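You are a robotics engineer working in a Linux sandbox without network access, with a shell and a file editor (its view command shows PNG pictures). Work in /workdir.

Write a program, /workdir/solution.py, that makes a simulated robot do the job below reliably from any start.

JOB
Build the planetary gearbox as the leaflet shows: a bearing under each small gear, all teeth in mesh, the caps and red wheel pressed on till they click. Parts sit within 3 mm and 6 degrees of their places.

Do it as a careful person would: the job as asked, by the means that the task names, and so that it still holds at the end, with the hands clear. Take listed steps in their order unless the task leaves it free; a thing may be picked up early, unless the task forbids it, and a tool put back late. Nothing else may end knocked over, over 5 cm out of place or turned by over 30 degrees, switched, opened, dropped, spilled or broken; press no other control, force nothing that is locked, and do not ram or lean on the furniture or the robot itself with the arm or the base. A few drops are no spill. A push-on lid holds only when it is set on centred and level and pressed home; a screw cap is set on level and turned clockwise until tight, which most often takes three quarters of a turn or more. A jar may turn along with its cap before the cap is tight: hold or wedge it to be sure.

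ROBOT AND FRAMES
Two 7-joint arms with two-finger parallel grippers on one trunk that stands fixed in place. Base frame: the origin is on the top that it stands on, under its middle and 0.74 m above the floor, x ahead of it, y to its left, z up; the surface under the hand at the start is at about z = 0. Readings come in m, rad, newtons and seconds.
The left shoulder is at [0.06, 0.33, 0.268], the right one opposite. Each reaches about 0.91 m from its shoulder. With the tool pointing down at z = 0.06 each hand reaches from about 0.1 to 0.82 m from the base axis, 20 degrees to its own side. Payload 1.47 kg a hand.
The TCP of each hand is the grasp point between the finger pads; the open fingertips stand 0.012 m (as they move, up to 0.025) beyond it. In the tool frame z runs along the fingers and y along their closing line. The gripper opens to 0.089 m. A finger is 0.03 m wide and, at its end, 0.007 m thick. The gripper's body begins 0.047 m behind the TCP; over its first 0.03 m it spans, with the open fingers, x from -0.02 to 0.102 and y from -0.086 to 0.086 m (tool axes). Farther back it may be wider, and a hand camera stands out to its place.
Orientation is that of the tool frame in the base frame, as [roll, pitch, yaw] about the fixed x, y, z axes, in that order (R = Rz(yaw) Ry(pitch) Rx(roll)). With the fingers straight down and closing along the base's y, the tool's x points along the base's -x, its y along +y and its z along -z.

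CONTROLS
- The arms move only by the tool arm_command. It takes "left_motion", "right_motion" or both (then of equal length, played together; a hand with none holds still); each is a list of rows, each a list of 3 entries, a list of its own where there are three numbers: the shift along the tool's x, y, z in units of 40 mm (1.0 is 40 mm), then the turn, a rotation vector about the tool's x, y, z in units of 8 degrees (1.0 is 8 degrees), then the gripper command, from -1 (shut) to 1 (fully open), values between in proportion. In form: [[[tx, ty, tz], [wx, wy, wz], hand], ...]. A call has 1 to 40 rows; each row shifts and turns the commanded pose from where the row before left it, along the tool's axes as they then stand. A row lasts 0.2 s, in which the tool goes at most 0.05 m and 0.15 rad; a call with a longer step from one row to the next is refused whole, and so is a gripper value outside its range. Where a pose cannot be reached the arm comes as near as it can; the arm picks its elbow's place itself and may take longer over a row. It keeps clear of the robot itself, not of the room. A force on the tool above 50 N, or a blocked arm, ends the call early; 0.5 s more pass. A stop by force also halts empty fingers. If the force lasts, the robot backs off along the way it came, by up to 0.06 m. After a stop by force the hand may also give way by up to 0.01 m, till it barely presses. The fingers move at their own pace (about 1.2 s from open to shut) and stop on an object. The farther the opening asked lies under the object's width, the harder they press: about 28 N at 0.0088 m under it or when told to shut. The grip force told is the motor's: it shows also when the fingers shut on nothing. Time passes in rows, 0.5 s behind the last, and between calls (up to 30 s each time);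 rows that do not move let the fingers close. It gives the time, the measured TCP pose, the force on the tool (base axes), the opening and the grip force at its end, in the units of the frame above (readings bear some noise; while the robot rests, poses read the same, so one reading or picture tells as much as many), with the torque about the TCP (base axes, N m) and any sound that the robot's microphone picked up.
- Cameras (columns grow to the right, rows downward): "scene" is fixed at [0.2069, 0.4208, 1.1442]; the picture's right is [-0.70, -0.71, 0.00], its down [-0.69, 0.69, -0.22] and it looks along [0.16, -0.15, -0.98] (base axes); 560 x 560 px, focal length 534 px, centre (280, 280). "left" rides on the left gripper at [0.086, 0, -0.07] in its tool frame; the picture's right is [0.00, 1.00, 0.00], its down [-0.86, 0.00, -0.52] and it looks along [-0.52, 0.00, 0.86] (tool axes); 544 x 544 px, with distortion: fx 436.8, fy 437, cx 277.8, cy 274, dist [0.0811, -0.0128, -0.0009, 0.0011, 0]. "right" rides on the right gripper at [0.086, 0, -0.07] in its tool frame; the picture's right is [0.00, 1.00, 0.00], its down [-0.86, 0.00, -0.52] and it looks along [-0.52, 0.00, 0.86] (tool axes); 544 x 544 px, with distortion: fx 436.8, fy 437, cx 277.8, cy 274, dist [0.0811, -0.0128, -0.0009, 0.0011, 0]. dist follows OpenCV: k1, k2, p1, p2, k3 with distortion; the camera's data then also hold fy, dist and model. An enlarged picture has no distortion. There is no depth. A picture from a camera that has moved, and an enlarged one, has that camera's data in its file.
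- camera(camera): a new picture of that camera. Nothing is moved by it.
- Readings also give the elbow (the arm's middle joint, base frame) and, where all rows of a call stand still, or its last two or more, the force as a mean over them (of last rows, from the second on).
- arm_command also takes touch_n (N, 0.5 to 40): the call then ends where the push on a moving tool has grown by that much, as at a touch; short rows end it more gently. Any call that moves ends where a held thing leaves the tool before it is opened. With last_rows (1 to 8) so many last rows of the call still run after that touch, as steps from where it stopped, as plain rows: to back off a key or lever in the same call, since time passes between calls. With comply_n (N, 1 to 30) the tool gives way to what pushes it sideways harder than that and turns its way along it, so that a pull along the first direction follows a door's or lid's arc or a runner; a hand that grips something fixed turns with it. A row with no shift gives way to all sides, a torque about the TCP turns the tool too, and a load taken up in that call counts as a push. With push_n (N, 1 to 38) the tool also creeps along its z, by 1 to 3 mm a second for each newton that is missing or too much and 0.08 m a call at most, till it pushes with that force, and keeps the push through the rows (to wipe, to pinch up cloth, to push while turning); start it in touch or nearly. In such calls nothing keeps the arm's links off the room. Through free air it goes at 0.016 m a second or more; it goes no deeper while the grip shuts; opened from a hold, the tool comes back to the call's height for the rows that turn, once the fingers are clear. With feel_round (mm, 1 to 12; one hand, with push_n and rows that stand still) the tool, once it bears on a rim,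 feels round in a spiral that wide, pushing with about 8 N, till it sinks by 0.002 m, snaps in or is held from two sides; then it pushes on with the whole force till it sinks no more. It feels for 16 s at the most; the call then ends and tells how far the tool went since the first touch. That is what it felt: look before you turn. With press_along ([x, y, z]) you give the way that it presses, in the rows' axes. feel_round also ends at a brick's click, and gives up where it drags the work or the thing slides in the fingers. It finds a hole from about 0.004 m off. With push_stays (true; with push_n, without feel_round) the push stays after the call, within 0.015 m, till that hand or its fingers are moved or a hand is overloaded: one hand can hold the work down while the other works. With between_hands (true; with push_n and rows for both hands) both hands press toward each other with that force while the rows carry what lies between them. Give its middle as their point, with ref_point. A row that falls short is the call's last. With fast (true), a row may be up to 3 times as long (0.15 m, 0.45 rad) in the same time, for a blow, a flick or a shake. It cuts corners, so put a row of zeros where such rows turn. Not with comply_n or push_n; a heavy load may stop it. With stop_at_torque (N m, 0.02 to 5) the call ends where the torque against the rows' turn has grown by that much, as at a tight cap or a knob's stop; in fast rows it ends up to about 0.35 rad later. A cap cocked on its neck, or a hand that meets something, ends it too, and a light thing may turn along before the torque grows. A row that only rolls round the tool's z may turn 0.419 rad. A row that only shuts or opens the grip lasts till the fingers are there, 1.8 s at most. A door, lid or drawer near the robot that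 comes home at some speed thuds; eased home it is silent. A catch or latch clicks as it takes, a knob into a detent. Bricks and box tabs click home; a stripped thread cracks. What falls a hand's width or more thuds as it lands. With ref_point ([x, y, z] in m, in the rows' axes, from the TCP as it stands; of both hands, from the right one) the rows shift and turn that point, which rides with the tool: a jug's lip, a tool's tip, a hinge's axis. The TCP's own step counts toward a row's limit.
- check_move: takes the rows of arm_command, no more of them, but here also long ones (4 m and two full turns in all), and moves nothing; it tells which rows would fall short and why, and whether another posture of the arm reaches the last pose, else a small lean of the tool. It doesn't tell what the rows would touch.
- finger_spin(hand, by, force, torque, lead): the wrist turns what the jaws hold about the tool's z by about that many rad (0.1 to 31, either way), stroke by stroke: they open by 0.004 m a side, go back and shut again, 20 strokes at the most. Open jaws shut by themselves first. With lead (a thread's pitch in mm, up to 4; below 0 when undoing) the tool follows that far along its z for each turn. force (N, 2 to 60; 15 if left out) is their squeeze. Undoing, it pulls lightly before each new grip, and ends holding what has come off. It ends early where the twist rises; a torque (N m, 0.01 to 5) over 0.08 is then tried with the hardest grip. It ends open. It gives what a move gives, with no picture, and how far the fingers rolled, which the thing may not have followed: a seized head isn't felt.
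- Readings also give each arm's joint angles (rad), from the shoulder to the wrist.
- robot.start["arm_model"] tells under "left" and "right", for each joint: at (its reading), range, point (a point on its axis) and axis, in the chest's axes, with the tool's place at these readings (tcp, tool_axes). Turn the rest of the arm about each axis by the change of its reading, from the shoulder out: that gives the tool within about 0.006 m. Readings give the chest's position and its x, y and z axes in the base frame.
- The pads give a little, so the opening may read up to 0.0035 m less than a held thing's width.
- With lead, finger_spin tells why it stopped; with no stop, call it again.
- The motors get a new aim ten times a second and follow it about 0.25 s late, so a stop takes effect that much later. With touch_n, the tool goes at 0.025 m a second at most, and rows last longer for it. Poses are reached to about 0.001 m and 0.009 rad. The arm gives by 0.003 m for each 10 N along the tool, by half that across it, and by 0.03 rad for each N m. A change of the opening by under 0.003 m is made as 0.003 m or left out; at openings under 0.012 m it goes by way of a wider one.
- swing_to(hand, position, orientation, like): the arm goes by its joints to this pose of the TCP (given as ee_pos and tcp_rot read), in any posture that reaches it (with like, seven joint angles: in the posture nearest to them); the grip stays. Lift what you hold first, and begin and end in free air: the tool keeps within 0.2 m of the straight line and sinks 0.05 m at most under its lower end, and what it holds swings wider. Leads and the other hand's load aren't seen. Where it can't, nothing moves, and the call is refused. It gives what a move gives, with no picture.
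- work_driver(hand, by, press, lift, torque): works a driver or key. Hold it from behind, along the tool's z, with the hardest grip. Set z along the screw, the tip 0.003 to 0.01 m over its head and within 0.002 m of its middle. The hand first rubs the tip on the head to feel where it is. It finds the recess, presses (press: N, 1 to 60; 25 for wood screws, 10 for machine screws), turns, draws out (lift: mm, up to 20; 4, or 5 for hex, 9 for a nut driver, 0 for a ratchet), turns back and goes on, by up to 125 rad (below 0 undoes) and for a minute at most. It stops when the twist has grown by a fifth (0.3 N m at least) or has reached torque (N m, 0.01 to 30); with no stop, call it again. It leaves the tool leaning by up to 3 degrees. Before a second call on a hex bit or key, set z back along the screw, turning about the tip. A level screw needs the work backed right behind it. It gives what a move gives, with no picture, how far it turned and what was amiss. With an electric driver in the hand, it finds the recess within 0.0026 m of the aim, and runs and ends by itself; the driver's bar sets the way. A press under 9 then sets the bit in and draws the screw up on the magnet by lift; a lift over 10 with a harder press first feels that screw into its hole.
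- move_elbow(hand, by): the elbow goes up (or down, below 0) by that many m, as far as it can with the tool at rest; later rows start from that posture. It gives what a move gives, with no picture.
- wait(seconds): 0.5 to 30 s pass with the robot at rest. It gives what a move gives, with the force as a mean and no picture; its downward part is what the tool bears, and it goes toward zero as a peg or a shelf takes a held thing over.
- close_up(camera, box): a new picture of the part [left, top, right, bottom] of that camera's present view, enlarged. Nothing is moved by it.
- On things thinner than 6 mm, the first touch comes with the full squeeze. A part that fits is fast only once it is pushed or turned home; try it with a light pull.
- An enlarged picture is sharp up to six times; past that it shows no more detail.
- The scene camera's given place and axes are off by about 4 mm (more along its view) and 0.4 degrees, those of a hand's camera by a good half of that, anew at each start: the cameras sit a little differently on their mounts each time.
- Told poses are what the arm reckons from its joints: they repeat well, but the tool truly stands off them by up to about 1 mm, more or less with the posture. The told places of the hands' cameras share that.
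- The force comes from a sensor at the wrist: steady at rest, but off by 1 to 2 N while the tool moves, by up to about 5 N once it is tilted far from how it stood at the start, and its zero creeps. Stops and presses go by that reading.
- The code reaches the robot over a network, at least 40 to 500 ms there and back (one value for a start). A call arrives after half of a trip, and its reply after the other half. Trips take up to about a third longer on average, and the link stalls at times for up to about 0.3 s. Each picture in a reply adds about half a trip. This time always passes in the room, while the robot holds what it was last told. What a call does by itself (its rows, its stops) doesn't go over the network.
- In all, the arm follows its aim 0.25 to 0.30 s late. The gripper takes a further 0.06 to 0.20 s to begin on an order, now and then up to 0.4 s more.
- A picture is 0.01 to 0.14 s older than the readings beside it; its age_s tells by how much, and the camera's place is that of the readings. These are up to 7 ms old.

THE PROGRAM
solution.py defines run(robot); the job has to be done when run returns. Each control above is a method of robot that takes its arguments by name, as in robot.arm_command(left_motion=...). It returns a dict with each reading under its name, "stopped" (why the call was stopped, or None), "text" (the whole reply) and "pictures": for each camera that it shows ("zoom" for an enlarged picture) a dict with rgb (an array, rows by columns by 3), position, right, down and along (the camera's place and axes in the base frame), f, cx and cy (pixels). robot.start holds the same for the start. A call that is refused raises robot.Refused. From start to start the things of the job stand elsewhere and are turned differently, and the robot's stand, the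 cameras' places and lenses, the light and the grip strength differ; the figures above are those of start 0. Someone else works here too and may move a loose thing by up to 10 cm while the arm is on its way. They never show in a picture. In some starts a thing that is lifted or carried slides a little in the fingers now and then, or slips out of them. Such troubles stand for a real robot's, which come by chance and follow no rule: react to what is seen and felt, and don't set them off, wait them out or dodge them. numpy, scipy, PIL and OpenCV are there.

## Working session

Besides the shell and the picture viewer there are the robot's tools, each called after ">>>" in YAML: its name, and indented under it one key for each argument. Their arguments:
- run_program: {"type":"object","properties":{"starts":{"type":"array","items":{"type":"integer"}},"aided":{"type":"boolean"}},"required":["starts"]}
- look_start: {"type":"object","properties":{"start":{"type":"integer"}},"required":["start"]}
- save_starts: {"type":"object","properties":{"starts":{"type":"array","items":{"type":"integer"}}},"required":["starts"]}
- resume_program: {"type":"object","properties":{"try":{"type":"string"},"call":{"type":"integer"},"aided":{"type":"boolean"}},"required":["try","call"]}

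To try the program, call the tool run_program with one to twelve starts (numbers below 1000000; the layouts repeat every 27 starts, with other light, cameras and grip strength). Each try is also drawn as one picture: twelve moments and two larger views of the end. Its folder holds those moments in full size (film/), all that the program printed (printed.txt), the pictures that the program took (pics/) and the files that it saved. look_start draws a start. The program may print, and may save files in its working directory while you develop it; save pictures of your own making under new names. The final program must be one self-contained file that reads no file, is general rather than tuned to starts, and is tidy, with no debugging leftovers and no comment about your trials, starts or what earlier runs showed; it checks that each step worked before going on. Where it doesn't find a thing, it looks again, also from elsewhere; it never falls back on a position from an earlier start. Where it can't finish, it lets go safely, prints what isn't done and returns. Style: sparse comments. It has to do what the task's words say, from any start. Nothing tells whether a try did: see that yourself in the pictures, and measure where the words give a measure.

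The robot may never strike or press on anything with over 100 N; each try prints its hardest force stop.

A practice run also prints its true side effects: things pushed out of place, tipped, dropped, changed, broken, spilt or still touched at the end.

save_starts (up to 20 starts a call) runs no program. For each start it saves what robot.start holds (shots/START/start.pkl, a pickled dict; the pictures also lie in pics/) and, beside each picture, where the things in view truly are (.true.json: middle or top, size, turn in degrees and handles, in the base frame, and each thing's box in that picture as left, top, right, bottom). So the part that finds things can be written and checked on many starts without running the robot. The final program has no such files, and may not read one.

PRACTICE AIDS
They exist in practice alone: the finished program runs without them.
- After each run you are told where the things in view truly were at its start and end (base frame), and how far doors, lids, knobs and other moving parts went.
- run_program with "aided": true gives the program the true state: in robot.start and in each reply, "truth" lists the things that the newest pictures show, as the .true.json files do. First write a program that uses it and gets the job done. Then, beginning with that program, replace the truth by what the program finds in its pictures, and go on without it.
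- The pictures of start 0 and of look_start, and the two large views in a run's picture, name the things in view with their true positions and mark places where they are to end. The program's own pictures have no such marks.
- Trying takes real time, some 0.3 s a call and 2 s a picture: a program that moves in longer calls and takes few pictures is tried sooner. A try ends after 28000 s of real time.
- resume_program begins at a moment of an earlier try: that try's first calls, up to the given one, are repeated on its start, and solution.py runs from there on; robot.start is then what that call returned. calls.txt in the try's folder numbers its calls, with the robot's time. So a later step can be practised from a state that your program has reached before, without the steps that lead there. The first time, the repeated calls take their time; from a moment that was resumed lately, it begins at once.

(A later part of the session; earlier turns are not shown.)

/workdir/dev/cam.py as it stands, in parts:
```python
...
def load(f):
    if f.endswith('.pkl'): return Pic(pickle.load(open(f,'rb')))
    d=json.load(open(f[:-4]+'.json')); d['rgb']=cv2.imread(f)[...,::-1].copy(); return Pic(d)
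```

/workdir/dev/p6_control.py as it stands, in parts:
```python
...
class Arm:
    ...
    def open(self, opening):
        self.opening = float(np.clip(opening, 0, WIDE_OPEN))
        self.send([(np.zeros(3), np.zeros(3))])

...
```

```bash
cd /workdir; cat dev/p8*.py
```

```text
# ---------------------------------------------------------------- measuring

GOOD_FIT = .6
FIXED = 1e-6


def screens_for(table, arm, view, thing):
    near = [t for t in table.things(thing) if apart(t.middle, thing.middle) < t.shape.radius + thing.shape.radius + .06]
    return arm.screens(view) + [(t.pose, t.shape.drums) for t in near]


def own_turns(kind, half=None):
    """Turns about a thing's axis that are worth trying."""
    pitch = KINDS[kind].pitch
    return yaws(pitch / 2 if half is None else min(half, pitch / 2), .7 * MM / SHAPES[kind].radius)


def measure(table, arm, thing, reach=5 * MM, turn=None):
    """Fits a standing thing in an enlarged picture."""
    view = arm.zoom(thing.middle, np.hypot(thing.shape.radius, thing.shape.height / 2) + reach)
    screens, spin = screens_for(table, arm, view, thing), .3 if KINDS[thing.kind].pitch else FIXED
    if thing.kind == 'cover':
        leans = [(*lean, 0) for lean in grid(span(.1, .05), span(.1, .05))]
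        rough, _ = Fit(view, thing.shape, thing.pose, (.005, .005, .004, .1, .1, spin), screens).solve(
            (.008, .008, 0), yaws(.1, .02), 1.5 * MM)
        return Fit(view, thing.shape, rough, (.003, .003, .004, .1, .1, spin), screens).solve((.002, .002, .003), leans, MM)
    fit = Fit(view, thing.shape, thing.pose, (reach, reach, .5 * MM, .004, .004, spin), screens)
    return fit.solve((reach, reach, 0), own_turns(thing.kind, turn))


def measure_load(arm, view, reach):
    """Fits the held thing anew, as it may have slid or swivelled between the pads."""
    tool, load = arm.tool_in(view), arm.load
    spin = .05 if KINDS[load.kind].pitch else FIXED
    fit = Fit(view, load.shape, tool @ load.pose, (reach, .7 * MM, reach, .01, 20 * reach, spin), arm.screens(view)[:1],
              tool[:3, :3], apply(tool, arm.hold.at))
    turns = [turn + (0, swivel, 0) for turn in own_turns(load.kind, 30 * reach / (load.shape.radius / .02))
             for swivel in span(30 * reach, .1)]
    T, quality = fit.solve((reach, .6 * MM, reach), turns)
    if quality < GOOD_FIT - .1:
        log('in hand LOST', quality)
        return False
    load.pose = inverse(tool) @ T
    # Distance is what a picture tells worst, so the way it was taken counts too, unless it has slid.
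    slid = load.middle - Thing(load.kind, inverse(arm.hold.tool)).middle
    ray = unit(load.middle - apply(inverse(tool), view.eye))
    log('in hand', slid / MM, turn_of(load.pose @ arm.hold.tool) / DEG, 'ray', slid @ ray / MM, 'q', quality)
    if norm(slid) < .0025 and load.shape.radius < .05:
        load.pose = shifted(load.pose, -.4 * (slid @ ray) * ray)
    return True


def fit_base(table, arm, view):
    base = table.base
    fit = Fit(view, base.shape, level(base.pose), (.003, .003, .001, .002, .002, .03), screens_for(table, arm, view, base))
    return fit.solve((.005, .005, .001), yaws(.03, .01), MM, 4)


def read_gears(table, arm, view):
    """Brings the turns of the sun and the planets up to date, as far as their teeth show."""
    for gear in (t for t in table.built if t.kind in ('sun', 'planet')):
        screens = screens_for(table, arm, view, gear)
        teeth = Shape(gear_teeth(), gear.shape.drums, gear.shape.sides[:0])
        if len(visible_edges(view, teeth, gear.pose, screens)) > 40:
            T, quality = Fit(view, teeth, gear.pose, (.5 * MM, .5 * MM, .4 * MM, .003, .003, .3), screens).solve(turns=own_turns(gear.kind))
            log('  gear', gear.kind, wrap(yaw_of(T) - yaw_of(table.base.pose), GEAR_PITCH) / DEG, 'was', wrap(yaw_of(gear.pose) - yaw_of(table.base.pose), GEAR_PITCH) / DEG, 'q', quality)
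            if quality > GOOD_FIT:
                gear.pose = gear.pose @ flat(0, 0, 0, yaw_of(inverse(gear.pose) @ T))


def orient_base(table, arm, view):
    """Finds the bare base's turn, of which only the pins tell the quarter."""
    base, spread = table.base, (.01, .01, .01, .01, .01, .1)
    rough, _ = Fit(view, base.shape, base.pose, spread, arm.screens(view)).solve((.014, .014, .01), yaws(.15, .025), 2 * MM, 6)
    pins = Shape(base.shape.edges[norm(base.shape.edges[:, :2]) < .05], base.shape.drums, base.shape.sides[:4])
    quarters = [rough @ flat(0, 0, 0, i * np.pi / 2) for i in range(4)]
    quality = [Fit(view, pins, T, [MM] * 3 + [.003] * 3, arm.screens(view)).refine(np.zeros(6), .3 * MM)[0] for T in quarters]
    return level(quarters[np.argmax(quality)]), max(quality)


def calibrate(table, arm, thing):
    """Looks at one thing from several sides; what does not agree is the error of the camera's mount."""
    large = thing.shape.radius > .05
    inward = unit((arm.chain.shoulder - thing.middle) * (1, 1, 0))
    for offset in (0, .04, -.04, .08, -.08, .13, -.13):
        tips = thing.middle * (1, 1, 0) + offset * inward + (.13 + abs(offset)) * UP
        tools = np.array([tool_at(tips, yaw, gap=WIDE_OPEN) for yaw in np.arange(24) * 15 * DEG])
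        q, fine = arm.chain.solve(tools)
        fine &= table.gaps(arm, q, arm.body(), [])[0] > .025
        if fine.sum() >= 10:
            break
    else:
        return
    order = np.flatnonzero(fine)[np.argsort(q[fine, 6] * -np.sign(arm.joints[6] + 1e-9))]
    seen = []
    for i in order[np.linspace(0, len(order) - 1, 5).astype(int)[:4 + (len(order) < 20)]]:
        table.travel(arm, tools[i])
        view = arm.look() if large else arm.zoom(thing.middle, thing.shape.radius + .015)
        spread = (.01, .01, .01, .01, .01, .05 if KINDS[thing.kind].pitch else FIXED)
        T, quality = Fit(view, thing.shape, thing.pose, spread, screens_for(table, arm, view, thing)).solve(
            (.012, .012, .012), yaws(.03, .015) * bool(KINDS[thing.kind].pitch), 1.5 * MM, 6)
        log('  calib', T[:3, 3] / MM, quality)
        if quality > GOOD_FIT + .1:
            seen.append((view.told, inverse(view.frame) @ T))

    def misfit(x):
        mount, true = pose(x[:3], x[3:6]), thing.pose @ pose(x[6:9], x[9:])
        errors = [inverse(true) @ told @ mount @ T for told, T in seen]
        return np.r_[np.ravel([(E[:3, 3] / (.2 * MM), turn_of(E) * large / .002) for E in errors]),
                     x[:3] / (.0025, .0025, .005), x[3:6] / .004, (true[2, 3] - thing.pose[2, 3]) / (.5 * MM), x[9:] / (.004, .004, 1)]

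    if len(seen) >= 3:
        x = least_squares(misfit, np.zeros(12), x_scale=MM).x
        arm.mount, arm.calibrated = pose(x[:3], x[3:6]), True
        log('calibrated', arm.hand, thing.kind, len(seen), x / MM, 'rms', np.sqrt((misfit(x) ** 2).mean()))
        thing.pose = thing.pose @ flat(*x[6:8], 0, x[11])


# ---------------------------------------------------------------- ways to hold a thing

HOVER = .085
TEST_TURN = 0.


@dataclass
class Hold:
    """The tool in the thing's frame, the gripped point in the tool's, the width there, and the turn after which it repeats."""
    tool: np.ndarray
    at: np.ndarray
    width: float
    step: float

    def tools(self, T):
        return np.array([T @ flat(0, 0, 0, a) @ self.tool for a in np.arange(0, 2 * np.pi - 1e-6, self.step)])


def pinch(at, yaw, pitch, width, step=15 * DEG):
    """The fingertips come down to the point; leaning about its closing line, the tool grips with their low corner."""
    inset = min(1.6 * MM / max(abs(np.tan(pitch)), 1e-9), .015)
    tool = tool_at(at + inset * abs(np.sin(pitch)) * UP, yaw, pitch, width) @ pose((np.sign(pitch) * (.015 - inset), 0, 0))
    return Hold(tool, apply(inverse(tool), at + .004 * UP), width, step)


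def holds(kind, pitch):
    spec = KINDS[kind]
    if kind == 'ring':
        wall = (.066 - spec.width / 2) * heading(5 * DEG) + spec.tips * UP
        return [pinch(wall, side * 90 * DEG + 5 * DEG, pitch, spec.width, spec.pitch) for side in (-1, 1)]
    if kind in ('sun', 'planet'):
        return [pinch(spec.tips * UP, TEST_TURN + turn * DEG, pitch, spec.width, spec.pitch) for turn in ((0, 15) if pitch else (0,))]
    return [pinch(spec.tips * UP, 0, pitch, spec.width, spec.pitch if kind == 'cover' else 15 * DEG)]


def hover_over(tool, T):
    """The tool raised till the thing at T would be clear of all that stands on the table."""
    return raised(tool, HOVER - T[2, 3] + (.02 if T[2, 3] > .03 else 0))


def best_tool(table, arm, hold, T, but, slack, near=None, least=-1):
    """The roomiest way for the arm to apply the hold to a thing at T: a score and the tool's pose, or None."""
    tools = hold.tools(T)
    if near is not None:
        tools = tools[norm(turn_of(tools @ inverse(near))) < max(.6 * hold.step, .4)]
    if not len(tools) or apart(T[:3, 3], arm.chain.shoulder) > 1:
        return None
    q, fine = arm.chain.solve(np.concatenate([tools, [hover_over(tool, T) for tool in tools]]))
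    fine = fine.reshape(2, -1).all(0) & (abs(np.subtract(*q.reshape(2, -1, 7))).max(1) < 1)
    if not fine.any():
        return None
    q = q.reshape(2, -1, 7)[:, fine]
    body = gripper_balls(min(hold.width + slack, WIDE_OPEN))
    room, things, _ = (g.reshape(2, -1).min(0) for g in table.gaps(arm, q.reshape(-1, 7), body, table.things(but)))
    floor = table.gaps(arm, q[0], body[body[:, 2] < -.02], [])[2]
    score = np.minimum(room / .035, 1) + np.minimum(things / .005, 1) - .03 * abs(q[1, :, 6])
    if near is not None:
        score -= .3 * norm(turn_of(tools[fine] @ inverse(near)))
    score[(room < 0) | (things < .3 * MM) | (floor < .008)] = -1
    return (score.max(), tools[fine][score.argmax()]) if score.max() > least else None


PICK_SLACK, PLACE_SLACK = .013, .005
PITCHES = np.array([0, 15, -15, 30, -30, 40, -40, 50, -50]) * DEG


def pickers(table, thing, least):
    for pitch, arm in itertools.product(PITCHES, table.arms):
        for hold in holds(thing.kind, pitch):
            if thing.shape.radius < .05:
                hold.step = 5 * DEG
            found = best_tool(table, arm, hold, thing.pose, thing, PICK_SLACK, least=least)
            if found:
                yield arm, hold, found[1]


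def free_spots(table, thing, count=25):
    """Bare places with room for the thing and the fingers, nearest the way to the base first."""
    need = thing.shape.radius + .035
    size = 2 * int(np.ceil(need / .02)) + 1
    bare = cv2.erode(table.bare.reshape(len(CELLS[0]), -1).astype(np.uint8), cv2.getStructuringElement(cv2.MORPH_ELLIPSE, (size, size)))
    spots = table.cells[bare.ravel() > 0]
    for other in table.things(thing):
        spots = spots[apart(spots, other.middle) > need + other.shape.radius + (.03 if other is table.base else 0)]
    spots = spots[np.argsort(apart(spots, table.base.middle) + .5 * apart(spots, thing.middle))]
    chosen = []
    for spot in spots:
        if len(chosen) < count and all(apart(spot, other) > .045 for other in chosen):
            chosen.append(spot)
    return chosen


def plan(table, things, target):
    """Which thing an arm takes and how; and a spot to set it down on first, if no hold serves for both ends."""
    kind = things[0].kind
    for least, pitches in itertools.product((1.25, -1), (PITCHES[:1], PITCHES[:3], PITCHES)):
        finishers = [(arm, hold, found[0] - abs(pitch)) for pitch in pitches for arm in table.arms for hold in holds(kind, pitch)
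                     if (found := best_tool(table, arm, hold, target, None, PLACE_SLACK, least=least))]
        direct = [(score + found[0], thing, arm, hold, found[1]) for thing in things for arm, hold, score in finishers
                  if (found := best_tool(table, arm, hold, thing.pose, thing, PICK_SLACK, least=least))]
        if direct:
            return *max(direct, key=lambda d: d[0] - .2 * apart(d[2].aim[:3, 3], d[1].middle))[1:], None
        for thing in things if finishers else ():
            for arm, hold, tool in pickers(table, thing, least):
                for spot in free_spots(table, thing):
                    T = flat(*spot[:2], 0, yaw_of(thing.pose))
                    if best_tool(table, arm, hold, T, thing, PICK_SLACK, least=1.7) and any(
                            best_tool(table, a, h, T, thing, PICK_SLACK, least=1.7) for a, h, _ in finishers):
                        return thing, arm, hold, tool, T
    raise Trouble(f'no way to bring a {kind} to its place')


# ---------------------------------------------------------------- taking and setting

def pick(table, arm, thing, hold, tool):
    arm.open(hold.width + PICK_SLACK)
    table.travel(arm, hover_over(tool, thing.pose))
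    expected = thing.middle
    table.observe(arm)
    if thing not in table.loose or apart(thing.middle, expected) > .025:
        raise Trouble(f'the {thing.kind} is no longer there')
    T, quality = measure(table, arm, thing)
    log('measured', thing.kind, Thing(thing.kind, T).middle / MM, 'yaw', yaw_of(T) / DEG, 'lean', lean_of(T) / DEG, 'q', quality)
    if quality < GOOD_FIT:
        table.loose.remove(thing)
        raise Trouble(f'what looked like a {thing.kind} is none')
    thing.pose = T
    if not arm.calibrated:
        here = arm.aim
        calibrate(table, arm, thing)
        table.travel(arm, here)
    found = best_tool(table, arm, hold, thing.pose, thing, PICK_SLACK, arm.aim)
    if not found:
        raise Trouble(f'no room to take the {thing.kind}')
    tool = found[1]
    above = raised(tool, thing.shape.height + .006)
    arm.follow(line(arm.aim, above, .01)[:-1])
    arm.follow(line(arm.aim, above, .004) + line(above, tool, .003), touch_n=6)
    if (arm.tool - tool)[2, 3] > .003:
        raise Trouble(f'the fingers met something above the {thing.kind}')
    arm.open(0)
    log('closed', arm.gap / MM, (arm.tool - tool)[:3, 3] / MM, arm.read('wrist_force'))
    if not -.005 < arm.gap - hold.width < .003:
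        arm.open(hold.width + PICK_SLACK)
        raise Trouble(f'the {thing.kind} is not between the fingers')
    table.loose.remove(thing)
    arm.hold = replace(hold, tool=inverse(thing.pose) @ tool)
    arm.load = Thing(thing.kind, inverse(arm.hold.tool))
    lift(arm, thing.pose)
    check_load(table, arm)


def lift(arm, T):
    clear = raised(arm.aim, .014)
    arm.follow(line(arm.aim, clear, .004) + line(clear, hover_over(arm.aim, T), .015))


def holding(arm):
    return arm.load is not None and arm.gap > arm.hold.width - .006


def check_load(table, arm):
    if not holding(arm):
        raise Trouble(f'the {arm.load.kind} has slipped out')


def let_go(arm, T, slack):
    arm.open(arm.hold.width + slack)
    arm.load = None
    lift(arm, T)


def carry(table, arm, T, slack):
    found = best_tool(table, arm, arm.hold, T, None, slack)
    if not found:
        raise Trouble(f'no room for the {arm.load.kind}')
    table.travel(arm, hover_over(found[1], T))
    check_load(table, arm)


def tool_for(arm, T):
    """The tool's pose that brings the load to T, or to the nearest pose that is as good."""
    off = yaw_of(inverse(T) @ arm.aim @ arm.load.pose)
    pitch = KINDS[arm.load.kind].pitch if arm.load.kind != 'wheel' else 0
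    return T @ flat(0, 0, 0, off - wrap(off, pitch) if pitch else off) @ inverse(arm.load.pose)


def lower(arm, tool, start, force):
    """Goes down till the load touches, slowly from the start height on; gives the height that is left."""
    slow = raised(tool, min(start, (arm.aim - tool)[2, 3]))
    arm.follow(line(arm.aim, slow, .003) + line(slow, raised(tool, -.004), .0012), touch_n=force)
    return (arm.tool - tool)[2, 3]


def set_down(table, arm, T):
    carry(table, arm, T, PICK_SLACK)
    measure_load(arm, table.observe(arm), .005)
    kind = arm.load.kind
    T = flat(*T[:2, 3], 0, yaw_of(arm.aim @ arm.load.pose))
    tool = tool_for(arm, T)
    arm.slide(raised(tool, .03), .012)
    lower(arm, tool, .005, 5)
    check_load(table, arm)
    let_go(arm, T, PICK_SLACK)
    table.loose.append(Thing(kind, T, .001))


def locate_base(table, arm):
    view = arm.look()
    T, quality = fit_base(table, arm, view)
    change = inverse(table.base.pose) @ T
    log('base', change[:3, 3] / MM, turn_of(change) / MM, 'z', T[2, 3] / MM, 'q', quality)
    if quality < GOOD_FIT:
        raise Trouble('the base is not where it was')
    table.move_base(T)
    return view
```

```bash
cd /workdir; cat dev/p9*.py dev/e_log.py dev/build.sh tmp/t_plan.py tmp/fake.py dev/insp.py
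```

```text
# ---------------------------------------------------------------- the job

@dataclass
class Step:
    """at: the seat on the base. entry: the height above it of the first touch. caught: below this it cannot fall off."""
    kind: str
    at: np.ndarray
    entry: float
    caught: float


STEPS = ([Step('bearing', p + .014 * UP, .013, .008) for p in PINS]
         + [Step('sun', .014 * UP, .008, .005)]
         + [Step('planet', p + .014 * UP, .014, .005) for p in PINS[1:]]
         + [Step('ring', .012 * UP, .016, .008)]
         + [Step('spacer', p + .012 * UP, .048, .036) for p in POSTS]
         + [Step('cover', .041 * UP, .023, .012)]
         + [Step('cap', p + .05 * UP, .010, .005) for p in POSTS]
         + [Step('wheel', .052 * UP, .012, .006)])
PRESSED = ('cap', 'wheel')


def seat_of(table, step):
    """Where the part belongs, turned so that its teeth meet the gaps of the gears already there."""
    turns = lambda kind: np.array([yaw_of(t.pose) - yaw_of(table.base.pose) for t in table.built if t.kind == kind])
    turn = 0.
    if step.kind == 'planet':
        turn = GEAR_PITCH / 2 - turns('sun')[0]
    elif step.kind == 'ring':
        turn = np.angle(np.exp(12j * turns('planet')).mean()) / 36 + RING_PITCH / 2
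    return table.base.pose @ flat(*step.at, turn)


def line_up(table, arm, step):
    """Brings the load just over its seat; gives the tool's pose for the seat."""
    carry(table, arm, seat_of(table, step), PLACE_SLACK)
    view = locate_base(table, arm)
    if step.kind in ('planet', 'ring'):
        read_gears(table, arm, view)
    measure_load(arm, view, .005)
    seat = seat_of(table, step)
    arm.slide(raised(tool_for(arm, seat), step.entry + .007), .008)
    check_load(table, arm)
    held = Thing(step.kind, arm.aim @ arm.load.pose)
    view = arm.zoom(held.middle, np.hypot(held.shape.radius, held.shape.height / 2) + .004)
    if not measure_load(arm, view, .002):
        raise Trouble(f'the {step.kind} does not sit well in the fingers')
    # The arm strays a little from its aim, and about half of that lasts.
    stray = (arm.tool_in(view) - arm.aim)[:3, 3]
    log('stray', stray / MM)
    return shifted(tool_for(arm, seat), -.5 * stray)


def insert(table, arm, step):
    tool = line_up(table, arm, step)
    height = lower(arm, tool, step.entry + .003, 5)
    log('lowered', height / MM, tool[:3, :3].T @ (arm.tool - tool)[:3, 3] / MM, tool[:3, :3].T @ arm.read('wrist_force'))
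    for _ in range(3):
        before = height
        if .002 < height < step.entry - .001:
            height = lower(arm, tool, height, 9)
            log('  again', height / MM, tool[:3, :3].T @ (arm.tool - tool)[:3, 3] / MM, tool[:3, :3].T @ arm.read('wrist_force'))
        if before - height < .001:
            break
    check_load(table, arm)
    if not -.003 < height < step.caught:
        arm.zoom(seat_of(table, step)[:3, 3] + height * UP, SHAPES[step.kind].radius + .03)
        raise Trouble(f'the {step.kind} does not go in')
    part = Thing(step.kind, arm.aim @ arm.load.pose)
    let_go(arm, part.pose, PLACE_SLACK)
    seat = seat_of(table, step)
    part.pose = seat @ flat(0, 0, 0, yaw_of(inverse(seat) @ part.pose))
    return part


def inspect(table, arm, part, step):
    """How high the part stands over its seat. If it is not on it, it counts as loose again."""
    view = arm.zoom(part.middle, np.hypot(part.shape.radius, part.shape.height / 2) + .008)
    spin = .1 if KINDS[part.kind].pitch else FIXED
    fit = Fit(view, part.shape, part.pose, (.001, .001, .006, .04, .04, spin), screens_for(table, arm, view, part))
    T, quality = fit.solve((.0018, .0018, .006), own_turns(part.kind), keep=5)
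    change = inverse(part.pose) @ T
    log('seated', change[:3, 3] / MM, turn_of(change) / DEG, 'q', quality)
    if quality < GOOD_FIT or norm(change[:2, 3]) > .004 or lean_of(change) > 4 * DEG or change[2, 3] > .002 + step.caught * (part.kind in PRESSED):
        if quality > GOOD_FIT:
            table.loose.append(Thing(part.kind, T))
        raise Trouble(f'the {part.kind} is not in its place')
    part.pose = part.pose @ flat(0, 0, 0, yaw_of(change))
    return change[2, 3]


def press(table, arm, part):
    """Presses a part home with the shut fingertips."""
    choices = itertools.product(PITCHES, ((arm, arm.aim), (arm, None), (table.other(arm), None)))
    for pitch, (arm, near) in choices:
        if found := best_tool(table, arm, pinch(part.shape.height * UP, 0, pitch, 0.), part.pose, part, 0., near):
            break
    else:
        raise Trouble(f'no room to press the {part.kind}')
    tool, clicks = found[1], arm.clicks
    if near is None:
        table.travel(arm, raised(tool, .04))
    arm.slide(raised(tool, .015), .01)
    arm.open(0)
    for options in ({'touch_n': 20}, {'touch_n': 38}, {}):
        arm.slide(raised(tool, -.02), .001, **options)
        log('pressed', (arm.tool - tool)[:3, 3] / MM, arm.reply.get('heard'))
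        if arm.clicks > clicks:
            break
    arm.rise(.04)
    return arm.clicks > clicks


def recover(table):
    for arm in table.arms:
        if arm.load and not holding(arm):
            log('LOST', arm.load.kind, arm.tool[:3, 3] / MM)
            arm.load, table.lost_at = None, arm.tool[:3, 3] * (1, 1, 0)
        balls = carried(arm.tool, arm.body())
        rise = HOVER - (balls[:, 2] - balls[:, 3]).min()
        if rise > .01:
            clear = raised(arm.aim, min(rise, .014))
            arm.follow(line(arm.aim, clear, .003) + line(clear, raised(arm.aim, rise), .01))


def fetch(table, step):
    """Gets the step's part into a hand that can set it; gives that arm."""
    needed = KINDS[step.kind].count - sum(t.kind == step.kind for t in table.built)
    while True:
        table.search({step.kind: needed}, table.lost_at)
        table.lost_at = None
        things = [t for t in table.loose if t.kind == step.kind]
        if not things:
            raise Trouble(f'no {step.kind} is to be seen')
        thing, arm, hold, tool, spot = plan(table, things, seat_of(table, step))
        log('plan', arm.hand, thing.middle / MM, spot is not None, 'pitch', lean_of(tool @ DOWN) / DEG)
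        pick(table, arm, thing, hold, tool)
        if spot is None:
            return arm
        set_down(table, arm, spot)


def do_step(table, step):
    for attempt in range(10):
        try:
            log('----', step.kind, attempt)
            arm = next((arm for arm in table.arms if arm.load), None) or fetch(table, step)
            clicks = arm.clicks
            part = insert(table, arm, step)
            inspect(table, arm, part, step)
            table.built.append(part)
            if step.kind in ('sun', 'planet'):
                read_gears(table, arm, arm.look())
            if step.kind in PRESSED and arm.clicks == clicks:
                log('click', press(table, arm, part))
            table.barred.clear()
            return True
        except Trouble as trouble:
            log('TROUBLE', trouble)
            if 'no ' + step.kind in str(trouble):
                return False
            recover(table)
    return False


def prepare(table):
    table.search({kind: spec.count for kind, spec in KINDS.items()})
    for arm in sorted(table.arms, key=lambda a: abs(apart(a.chain.shoulder, table.base.middle) - .42)):
        if not any(a.calibrated for a in table.arms):
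            tools = np.array([tool_at(table.base.middle + .12 * UP, yaw) for yaw in np.arange(12) * 30 * DEG])
            q, fine = arm.chain.solve(tools)
            room = np.minimum(table.gaps(arm, q, arm.body(), [])[0], .04) - .002 * abs(q - arm.joints)[:, 6]
            table.travel(arm, tools[np.argmax(room + fine)])
            table.base.pose, quality = orient_base(table, arm, table.observe(arm))
            log('orient', table.base.middle / MM, yaw_of(table.base.pose) / DEG, quality)
        calibrate(table, arm, table.base)


def run(robot):
    global TEST_TURN
    TEST_TURN = 7.5 * DEG * (int(robot.start['pictures']['scene']['rgb'].sum()) % 2)
    log('TEST_TURN', TEST_TURN / DEG)
    table = Table(robot)
    prepare(table)
    for step in STEPS:
        if not do_step(table, step):
            print('not done from', step.kind)
            return
    print('done')


import pickle, time
_log, _pics, _t0, _state = open('log.txt', 'w'), [], time.time(), {'clock': 0, 'calls': 0, 'truth': []}


def log(*items):
    text = ' '.join(np.array2string(np.asarray(i), precision=2, suppress_small=True, separator=',', floatmode='fixed').replace(' ', '')
                    if isinstance(i, (float, np.ndarray, np.floating)) else str(i) for i in items)
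    _log.write(f"[{_state['calls']} {_state['clock']:.0f}s p{len(_pics)}] {text}\n")
    _log.flush()
    if 'TROUBLE' in text:
        print(_state['calls'], text[:150])


class _Spy:
    def __init__(self, robot):
        self._robot = robot
        self.start, self.Refused = robot.start, robot.Refused

    def __getattr__(self, name):
        def call(**k):
            r = getattr(self._robot, name)(**k)
            _state['calls'] += 1
            _state['clock'] = r.get('clock', _state['clock'])
            for picture in (r.get('pictures') or {}).values():
                _pics.append(_state['calls'])
                pickle.dump(dict(picture, truth=r.get('truth'), last=_state.get('last')), open(f'p{len(_pics):03d}.pkl', 'wb'))
            if name in ('arm_command', 'swing_to'):
                _state['last'] = {key: v for key, v in r.items() if key not in ('pictures', 'truth')}
                if r['stopped'] and 'as much as was asked' not in r['stopped']:
                    log('STOP', name, r['stopped'])
            return r
        return call


_run = run


def run(robot):
    pickle.dump(robot.start, open('start.pkl', 'wb'))
    try:
        _run(_Spy(robot))
    finally:
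        log('end', round(time.time() - _t0))
#!/bin/bash
# build.sh [extra file]: final program, or with a dev-only tail
cd /workdir; cat dev/p[0-9]_*.py "$@" > solution.py; python -m py_compile solution.py && wc -l solution.py
import os; os.chdir('/workdir/tmp')
exec(open('fake.py').read())
import json,glob
NAMES={'gearbox base':'base','ball bearing':'bearing','sun gear':'sun','planet gear':'planet','ring gear':'ring','spacer':'spacer','cover frame':'cover','locking cap':'cap','drive wheel':'wheel'}
leaf=pickle.load(open('../dev/leaf.pkl','rb'))
def world(s):
    r=Fake(s); T=Table.__new__(Table); T.arms=[Arm(r,h) for h in HANDS]; T.robot=r
    L=flat(leaf[s][0],leaf[s][1],0,leaf[s][2]); T.room=Room(L,{a.hand:a.chain for a in T.arms}); T.cells=apply(L,grid(*CELLS,[0]))
    x=T.room.local(T.cells); T.bare=T.room.on_table(T.cells)&(x[:,0]>-.55)&(T.room.gap_to_leaflet(T.cells)>.01)
    for d in T.room.drums: T.bare&=apart(T.cells,d)>d[2]+.02
    tt={(t['name'],tuple(t['centre'])):t for f in glob.glob(f'/workdir/shots/{s}/pics/*.true.json') for t in json.load(open(f))['things'] if t['name'] in NAMES}
    th=[Thing(NAMES[t['name']],flat(*t['centre'][:2],max(0,t['centre'][2]-SHAPES[NAMES[t['name']]].height/2),t['yaw']*DEG)) for t in tt.values()]
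    T.base=[t for t in th if t.kind=='base'][0]; T.loose=[t for t in th if t.kind!='base']; T.built=[]; T.barred=[]
    for t in th:
        if t.kind=='cover': T.bare&=apart(T.cells,t.middle)>.1
        if t.kind=='bearing': T.bare&=apart(T.cells,t.middle)>.03
    return T
for s in map(int,sys.argv[1:]):
    T=world(s); out=[]; t0=time.time()
    for step in STEPS:
        kind=step.kind; place=inverse(T.base.pose)@seat_of(T,step); things=[t for t in T.loose if t.kind==kind]; w='?'
        if things:
            w=''
            try:
                for i in range(3):
                    thing,arm,hold,tool,spot=plan(T,things,T.base.pose@place)
                    p=round(lean_of(tool@DOWN)/DEG); w+=arm.hand[0]+(str(p) if p else '')
                    if spot is None: break
                    thing.pose=spot
                T.loose.remove(thing)
            except Trouble as e: w+='FAIL'
        T.built.append(Thing(kind,T.base.pose@place))
        if kind in PRESSED: w+='+' if any(best_tool(T,a,pinch(.016*UP,0,p,0.),T.built[-1].pose,T.built[-1],0.) for p in PITCHES for a in T.arms) else 'NOPRESS'
        out.append(w)
    print(s,' '.join(out),round(time.time()-t0),flush=True)
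import pickle,sys,time
exec(open('/workdir/solution.py').read().split('\nimport pickle, time')[0])
def log(*a): pass
np.set_printoptions(linewidth=200,precision=3,suppress=True)
class Fake:
    class Refused(Exception): pass
    def __init__(s,n): s.start=pickle.load(open(f'/workdir/shots/{n}/start.pkl','rb'))
import pickle,sys,time
exec(open('/workdir/solution.py').read().split("\nimport pickle, time")[0])
def log(*a): print(*a)
np.set_printoptions(linewidth=200,precision=2,suppress=True)
def pic(run,n): return pickle.load(open(f'/workdir/runs/{run}/p{n:03d}.pkl','rb'))
def overlay(v,form,T,screens=(),up=1):
    im=cv2.resize(v.rgb,None,fx=up,fy=up,interpolation=cv2.INTER_CUBIC)
    e=visible_edges(v,form,T,screens)
    for p in (v.project(apply(T,e[:,:3]))+.5)*up-.5: cv2.circle(im,tuple(np.rint(p*4).astype(int)),3,(0,255,0),-1,shift=2)
    return im
def show(ims,cols=3):
    ims=list(ims)
    while len(ims)%cols: ims.append(ims[0]*0)
    cv2.imwrite('/workdir/tmp/a.png',np.vstack([np.hstack(ims[i:i+cols]) for i in range(0,len(ims),cols)])[...,::-1])
def tool_of(p):
    l=p['last']; h=min(HANDS,key=lambda h:norm(np.array(l[h+'_ee_pos'])-p['position']))
    return pose(l[h+'_ee_pos'],Rotation.from_euler('xyz',l[h+'_tcp_rot']).as_rotvec()),l[h+'_finger_gap']
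def fingers(p):
    T,g=tool_of(p); return [(T,finger_boxes(g))]
```

```bash
cd /workdir; ls runs | tail -14; ls runs/012_start57 | head -20; for s in 57 58 67 69; do echo == $s; grep -E "TEST_TURN|TROUBLE|STOP|calibrated|orient" runs/012_start$s/log.txt | cut -c1-260; done
```

```text
011_start21
011_start22
012_start54
012_start55
012_start56
012_start57
012_start58
012_start59
012_start60
012_start62
012_start65
012_start66
012_start67
012_start69
calls.txt
film
film.png
log.txt
p001.pkl
p002.pkl
p003.pkl
p004.pkl
p005.pkl
p006.pkl
p007.pkl
p008.pkl
p009.pkl
p010.pkl
p011.pkl
p012.pkl
p013.pkl
p014.pkl
p015.pkl
p016.pkl
== 57
[0 0s p0] TEST_TURN 7.50
[38 86s p15] orient [288.26,133.55,29.30] -83.89 0.72
[46 100s p19] calibrated right base 4 [0.46,-0.20,1.96,-1.89,1.68,0.92,0.19,-1.43,0.02,-0.58,1.47,1.13] rms 0.35
[56 117s p23] calibrated left base 4 [0.58,-1.12,0.69,-1.08,1.37,0.71,-0.69,0.32,0.03,-0.99,1.20,0.25] rms 0.43
[195 348s p64] TROUBLE the right arm cannot go there: it found no way there; nothing moved
[197 352s p64] TROUBLE the right arm cannot go there: it found no way there; nothing moved
[200 355s p64] TROUBLE the right arm cannot go there: it found no way there; nothing moved
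[202 358s p64] TROUBLE the right arm cannot go there: it found no way there; nothing moved
[231 412s p69] TROUBLE the left arm cannot make way
[233 416s p69] TROUBLE the right arm cannot go there: it found no way there; nothing moved
== 58
[0 0s p0] TEST_TURN 7.50
[37 99s p13] orient [433.53,190.81,29.30] -48.57 0.73
[45 113s p17] calibrated left base 4 [-2.32,-2.34,1.18,-1.34,-3.62,-1.57,-1.52,-2.96,0.06,-1.18,-0.41,-0.62] rms 0.41
[54 132s p21] calibrated right base 4 [1.18,0.80,2.69,2.84,-2.74,-1.98,-1.07,-0.83,0.01,-2.00,0.15,-4.68] rms 0.34
[385 727s p115] TROUBLE no free way
== 67
[0 0s p0] TEST_TURN 0.00
[18 52s p7] orient [326.20,-105.40,29.30] -148.86 0.65
[26 66s p11] calibrated right base 4 [1.62,0.90,-2.49,1.47,-2.82,-2.14,0.36,-1.30,-0.04,0.31,-0.91,0.83] rms 0.30
[35 83s p15] calibrated left base 4 [-0.81,-1.66,5.20,-0.75,3.56,2.28,-0.84,-0.12,0.08,0.87,-0.43,-0.32] rms 0.55
[128 250s p40] TROUBLE the left arm cannot go there: it found no way there; nothing moved
[129 253s p40] TROUBLE the right arm cannot make way
[208 395s p64] TROUBLE what looked like a ring is none
[329 638s p102] TROUBLE the cap does not go in
== 69
[0 0s p0] TEST_TURN 7.50
[21 66s p7] orient [358.21,-232.31,29.30] 36.77 0.69
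[29 79s p11] calibrated right base 4 [1.56,0.18,-0.04,-2.47,2.02,0.83,-0.06,2.22,-0.00,-0.47,1.51,1.03] rms 0.26
[39 97s p15] calibrated left base 4 [-1.59,-0.76,3.52,2.61,3.68,2.64,0.10,1.13,0.05,0.34,1.56,3.18] rms 0.49
```

```bash
cd /workdir; for s in 54 55 56 59 60 62 65 66; do echo == $s; grep -E "TEST_TURN|TROUBLE|STOP|calibrated|orient" runs/012_start$s/log.txt | cut -c1-200 | head -12; done
```

```text
== 54
[0 0s p0] TEST_TURN 0.00
[12 31s p6] orient [341.93,206.83,29.30] 138.93 0.62
[20 43s p10] calibrated left base 4 [0.41,-1.25,1.25,-0.59,-1.21,-0.80,0.01,0.03,0.04,-0.20,1.35,0.25] rms 0.35
[29 60s p14] calibrated right base 4 [-0.99,1.37,3.08,1.69,0.25,0.37,0.97,0.42,-0.00,-0.38,-1.18,-3.36] rms 0.29
[250 439s p81] TROUBLE the right arm cannot make way
[251 445s p81] TROUBLE the right arm cannot make way
[252 451s p81] TROUBLE the right arm cannot make way
[253 457s p81] TROUBLE the right arm cannot make way
[254 463s p81] TROUBLE the right arm cannot make way
[255 469s p81] TROUBLE the right arm cannot make way
[256 475s p81] TROUBLE the right arm cannot make way
[257 482s p81] TROUBLE the right arm cannot make way
== 55
[0 0s p0] TEST_TURN 7.50
[23 50s p7] orient [258.75,249.58,29.30] -82.32 0.70
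[32 67s p11] calibrated right base 4 [2.38,0.08,0.42,3.46,0.11,-0.43,2.45,-0.66,0.00,-0.31,0.91,0.34] rms 0.37
[42 86s p15] calibrated left base 4 [-0.90,-1.83,1.75,0.55,3.63,2.35,0.57,-0.40,0.05,0.07,0.19,0.39] rms 0.34
[93 176s p30] TROUBLE what looked like a bearing is none
[123 235s p42] TROUBLE what looked like a bearing is none
[152 292s p54] TROUBLE what looked like a bearing is none
[189 365s p66] TROUBLE what looked like a bearing is none
[226 436s p78] TROUBLE what looked like a bearing is none
[256 495s p90] TROUBLE what looked like a bearing is none
[286 554s p102] TROUBLE what looked like a bearing is none
[323 628s p114] TROUBLE what looked like a bearing is none
== 56
[0 0s p0] TEST_TURN 0.00
[48 96s p12] orient [203.61,36.41,29.30] 5.60 0.76
[56 113s p16] calibrated right base 4 [-0.49,-0.39,5.04,-1.09,-1.75,-0.93,0.86,-1.83,0.04,0.23,1.00,0.75] rms 0.45
[67 135s p20] calibrated left base 4 [1.01,-3.37,3.21,2.21,-1.13,-0.95,-0.54,-0.05,0.09,-0.87,1.04,7.38] rms 0.53
[229 421s p66] TROUBLE no free way
[229 421s p66] TROUBLE no free way
[229 421s p66] TROUBLE no free way
[229 421s p66] TROUBLE no free way
[229 421s p66] TROUBLE no free way
[229 421s p66] TROUBLE no free way
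[229 421s p66] TROUBLE no free way
[229 421s p66] TROUBLE no free way
== 59
[0 0s p0] TEST_TURN 7.50
[18 46s p7] orient [154.77,107.16,29.30] -97.67 0.64
[26 61s p11] calibrated right base 4 [1.78,1.70,4.71,-0.04,-2.76,-2.11,0.51,3.81,0.01,0.08,0.50,0.18] rms 0.33
[66 127s p26] calibrated left bearing 4 [-0.86,1.04,0.78,-0.50,-0.67,-0.14,-0.36,1.77,-0.02,-0.00,0.00,-0.20] rms 0.39
[276 502s p83] TROUBLE the right arm cannot go there: it found no way there; nothing moved
[276 502s p83] TROUBLE no room for the spacer
[276 502s p83] TROUBLE no room for the spacer
[276 502s p83] TROUBLE no room for the spacer
[276 502s p83] TROUBLE no room for the spacer
[276 502s p83] TROUBLE no room for the spacer
[276 502s p83] TROUBLE no room for the spacer
[276 502s p83] TROUBLE no room for the spacer
== 60
[0 0s p0] TEST_TURN 7.50
[53 119s p17] orient [271.98,262.88,29.30] -87.93 0.62
[61 133s p21] calibrated left base 4 [-0.76,-1.01,6.52,0.53,-0.97,-0.37,-2.39,0.78,0.08,0.32,1.55,-0.11] rms 0.47
== 62
[0 0s p0] TEST_TURN 7.50
== 65
[0 0s p0] TEST_TURN 0.00
[34 74s p10] orient [325.45,340.99,29.30] 129.73 0.74
[42 89s p14] calibrated left base 4 [0.74,-0.52,-0.23,-0.39,-1.73,-1.26,-0.28,0.42,0.01,2.53,-1.50,0.20] rms 0.24
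[52 109s p18] calibrated right base 3 [-1.67,0.51,2.40,0.99,0.32,0.63,-0.72,-0.83,0.01,1.11,-0.38,0.23] rms 0.66
[194 346s p64] STOP arm_command stopped in row 9 (left hand): the held thing left the tool; the commanded pose is now the measured one
[194 346s p64] TROUBLE the ring has slipped out
[351 675s p105] TROUBLE the cap does not go in
[359 686s p108] TROUBLE the cap does not go in
[401 762s p116] TROUBLE the right arm cannot go there: it found no way there; nothing moved
[403 767s p116] TROUBLE the right arm cannot go there: it found no way there; nothing moved
[406 773s p116] TROUBLE the right arm cannot go there: it found no way there; nothing moved
[409 779s p116] TROUBLE the right arm cannot go there: it found no way there; nothing moved
== 66
[0 0s p0] TEST_TURN 0.00
[20 60s p7] orient [322.48,178.13,29.30] -135.06 0.63
[28 76s p11] calibrated left base 4 [0.90,-2.54,-1.08,-2.30,-4.02,-2.65,-0.91,1.52,0.04,2.16,1.91,-0.70] rms 0.47
[37 94s p15] calibrated right base 4 [2.18,-0.58,1.91,3.26,-1.19,-1.30,1.06,-0.71,0.03,0.58,0.70,-3.04] rms 0.59
[110 214s p37] TROUBLE the sun is not between the fingers
[114 219s p38] TROUBLE the sun is no longer there
[222 412s p72] TROUBLE no free way
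[223 413s p72] TROUBLE no free way
[224 415s p72] TROUBLE no free way
[225 416s p72] TROUBLE no free way
[226 418s p72] TROUBLE no free way
[227 419s p72] TROUBLE no free way
```

```bash
cd /workdir; sed -n 190,204p runs/012_start57/calls.txt | cut -c1-400; grep -c -i refus runs/012_start*/calls.txt; grep -i -h refus runs/012_start*/calls.txt | cut -c1-420 | head -40
```

```text
190 340.8 s arm_command
191 343.1 s arm_command
192 343.2 s close_up
193 344.1 s camera
194 346.3 s arm_command
195 348.5 s swing_to
196 350.0 s arm_command
197 351.6 s swing_to
198 353.1 s arm_command
199 354.4 s swing_to
200 355.4 s swing_to
201 356.9 s arm_command
202 358.1 s swing_to
203 359.7 s arm_command
204 361.0 s swing_to
runs/012_start54/calls.txt:0
runs/012_start55/calls.txt:0
runs/012_start56/calls.txt:0
runs/012_start57/calls.txt:0
runs/012_start58/calls.txt:0
runs/012_start59/calls.txt:0
runs/012_start60/calls.txt:0
runs/012_start62/calls.txt:0
runs/012_start65/calls.txt:0
runs/012_start66/calls.txt:0
runs/012_start67/calls.txt:0
runs/012_start69/calls.txt:0
```

```bash
cd /workdir; python - <<'E'
import pickle,numpy as np
np.set_printoptions(precision=3,suppress=True,linewidth=200)
s=pickle.load(open('shots/3/start.pkl','rb'))
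print(s.keys())
print(s['text'][:3000])
for h in ('left','right'):
    m=s['arm_model'][h]
    for k,v in m.items(): print(h,k,np.array(v).tolist())
E
```

```text
dict_keys(['stopped', 'text', 'clock', 'left_ee_pos', 'left_tcp_rot', 'left_wrist_force', 'left_wrist_torque', 'left_finger_gap', 'left_gripper_force', 'left_joint angles', 'left_elbow', 'right_ee_pos', 'right_tcp_rot', 'right_wrist_force', 'right_wrist_torque', 'right_finger_gap', 'right_gripper_force', 'right_joint angles', 'right_elbow', 'chest position', 'chest axes', 'pictures', 'arm_model'])
clock: 0.0
left_ee_pos: [0.3972, 0.503, 0.2709]
left_tcp_rot: [3.14, 0.002, 3.142]
left_wrist_force: [0.0, 0.0, 0.0]
left_wrist_torque: [0.0, 0.0, 0.0]
left_finger_gap: 0.0887
left_gripper_force: 0.0
left_joint angles: [-1.211, -0.422, 0.632, 2.244, 0.258, 1.255, 2.436]
left_elbow: [0.0597, 0.243, 0.5529]
right_ee_pos: [0.3866, 0.0628, 0.2973]
right_tcp_rot: [3.14, 0.0, -3.142]
right_wrist_force: [0.0, 0.0, 0.0]
right_wrist_torque: [0.0, 0.0, 0.0]
right_finger_gap: 0.0887
right_gripper_force: 0.0
right_joint angles: [0.806, 0.108, 0.077, 1.714, -0.009, 1.319, -2.258]
right_elbow: [0.115, -0.2672, 0.554]
chest position: [-0.0001, 0.0, 0.2681]
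chest axes: [[1.0, 0.0, 0.0], [0.0, 1.0, 0.0], [0.0, 0.0, 1.0]]
left at [-1.21178, -0.42272, 0.63216, 2.24432, 0.25779, 1.25402, 2.437]
left range [[-3.05433, 3.05433], [-2.02458, 2.05949], [-3.05433, 3.05433], [-0.05236, 3.15905], [-3.05433, 3.05433], [-1.65806, 3.10669], [-3.05433, 3.05433]]
left point [[0.06, 0.33, 0.0], [0.06, 0.33, 0.0], [0.0178, 0.2175, 0.2673], [0.0604, 0.2427, 0.2846], [0.339, 0.4536, 0.2496], [0.339, 0.4536, 0.2496], [0.397, 0.5029, 0.1527]]
left axis [[0.0, 0.0, -1.0], [-0.9362, 0.3514, 0.0], [0.1441, 0.384, -0.912], [-0.5659, 0.788, 0.2424], [-0.7244, -0.6156, 0.3102], [-0.6476, 0.762, 0.0], [-0.0011, -0.0009, 1.0]]
left slides [False, False, False, False, False, False, False]
left tcp [0.3972, 0.503, 0.0029]
left tool_axes [[-1.0, 0.0002, -0.0011], [0.0002, 1.0, 0.0009], [0.0011, 0.0009, -1.0]]
right at [0.80547, 0.10769, 0.07627, 1.71374, -0.00785, 1.31912, -2.25881]
right range [[-3.05433, 3.05433], [-2.02458, 2.05949], [-3.05433, 3.05433], [-0.05236, 3.15905], [-3.05433, 3.05433], [-1.65806, 3.10669], [-3.05433, 3.05433]]
right point [[0.06, -0.33, 0.0], [0.06, -0.33, 0.0], [0.0818, -0.3073, 0.2913], [0.115, -0.267, 0.2857], [0.3382, 0.0039, 0.276], [0.3382, 0.0039, 0.276], [0.3865, 0.0628, 0.1791]]
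right axis [[0.0, 0.0, 1.0], [-0.7212, 0.6927, 0.0], [0.0744, 0.0775, 0.9942], [-0.7716, 0.6361, 0.0082], [0.6147, 0.7489, -0.2476], [-0.7729, 0.6346, 0.0005], [0.0006, 0.0015, -1.0]]
right slides [False, False, False, False, False, False, False]
right tcp [0.3866, 0.063, 0.0293]
right tool_axes [[-1.0, -0.0006, -0.0006], [-0.0006, 1.0, 0.0015], [0.0006, 0.0015, -1.0]]
```

```bash
cd /workdir; grep -n -B2 -A1 "cannot go there" runs/012_start57/log.txt | cut -c1-150 | head -24;  grep -n -B4 "cannot go there" runs/012_start59/log.txt | cut -c1-150; grep -n -B2 "TROUBLE" runs/012_start65/log.txt | tail -28| head -16 | cut -c1-150; grep -n -B3 "TROUBLE the .* arm" runs/012_start67/log.txt | cut -c1-150;  grep -n -B3 -m1 "TROUBLE the .* arm" runs/012_start54/log.txt | cut -c1-150
```

```text
95-[193 343s p64] ---- planet 0
96-[193 343s p64] plan right [159.97,244.34,12.40] True pitch 15.00
97:[195 348s p64] TROUBLE the right arm cannot go there: it found no way there; nothing moved
98-[195 348s p64] ---- planet 1
99-[195 348s p64] plan right [159.97,244.34,12.40] True pitch 15.00
100:[197 352s p64] TROUBLE the right arm cannot go there: it found no way there; nothing moved
101-[197 352s p64] ---- planet 2
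102-[197 352s p64] plan right [159.97,244.34,12.40] True pitch 15.00
103:[200 355s p64] TROUBLE the right arm cannot go there: it found no way there; nothing moved
104-[200 355s p64] ---- planet 3
105-[200 355s p64] plan right [159.97,244.34,12.40] True pitch 15.00
106:[202 358s p64] TROUBLE the right arm cannot go there: it found no way there; nothing moved
107-[202 358s p64] ---- planet 4
--
115-[231 412s p69] TROUBLE the left arm cannot make way
116-[231 412s p69] ---- planet 5
117:[233 416s p69] TROUBLE the right arm cannot go there: it found no way there; nothing moved
118-[233 416s p69] ---- planet 6
153-[266 484s p81] ---- spacer 0
154-[266 484s p81] plan right [494.88,-259.80,14.50] False pitch 0.00
155-[270 487s p83] measured spacer [495.42,-262.65,14.44] yaw -0.00 lean 0.07 q 0.95
156-[273 494s p83] closed 16.00 [0.46,0.14,0.37] [0.40,0.20,0.10]
157:[276 502s p83] TROUBLE the right arm cannot go there: it found no way there; nothing moved
234:[401 762s p116] TROUBLE the right arm cannot go there: it found no way there; nothing moved
235-[401 762s p116] ---- cap 1
236-[401 762s p116] plan right [34.59,203.95,8.00] True pitch 15.00
237:[403 767s p116] TROUBLE the right arm cannot go there: it found no way there; nothing moved
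238-[403 767s p116] ---- cap 2
239-[403 767s p116] plan right [34.59,203.95,8.00] True pitch 15.00
240:[406 773s p116] TROUBLE the right arm cannot go there: it found no way there; nothing moved
241-[406 773s p116] ---- cap 3
242-[406 773s p116] plan right [34.59,203.95,8.00] True pitch 15.00
243:[409 779s p116] TROUBLE the right arm cannot go there: it found no way there; nothing moved
244-[409 779s p116] ---- cap 4
245-[409 779s p116] plan right [34.59,203.95,8.00] True pitch 15.00
246:[410 781s p116] TROUBLE no free way
247-[410 781s p116] ---- cap 5
248-[410 781s p116] plan right [34.59,203.95,8.00] True pitch 15.00
249:[411 783s p116] TROUBLE no free way
58-[115 227s p38] plan left [96.77,-160.90,25.00] False pitch 0.00
59-[122 236s p40] measured sun [96.50,-161.45,25.08] yaw -9.96 lean 0.07 q 0.87
60-[125 244s p40] closed 22.00 [0.30,0.13,1.78] [-0.20,-0.20,0.20]
61:[128 250s p40] TROUBLE the left arm cannot go there: it found no way there; nothing moved
62-[128 250s p40] ---- sun 1
63:[129 253s p40] TROUBLE the right arm cannot make way
157-[249 437s p81] seated [-0.28,-0.53,-0.26] [-0.12,0.01,-0.00] q 0.83
158-[249 437s p81] ---- spacer 0
159-[249 437s p81] plan left [410.90,-217.66,14.50] True pitch 15.00
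160:[250 439s p81] TROUBLE the right arm cannot make way
```

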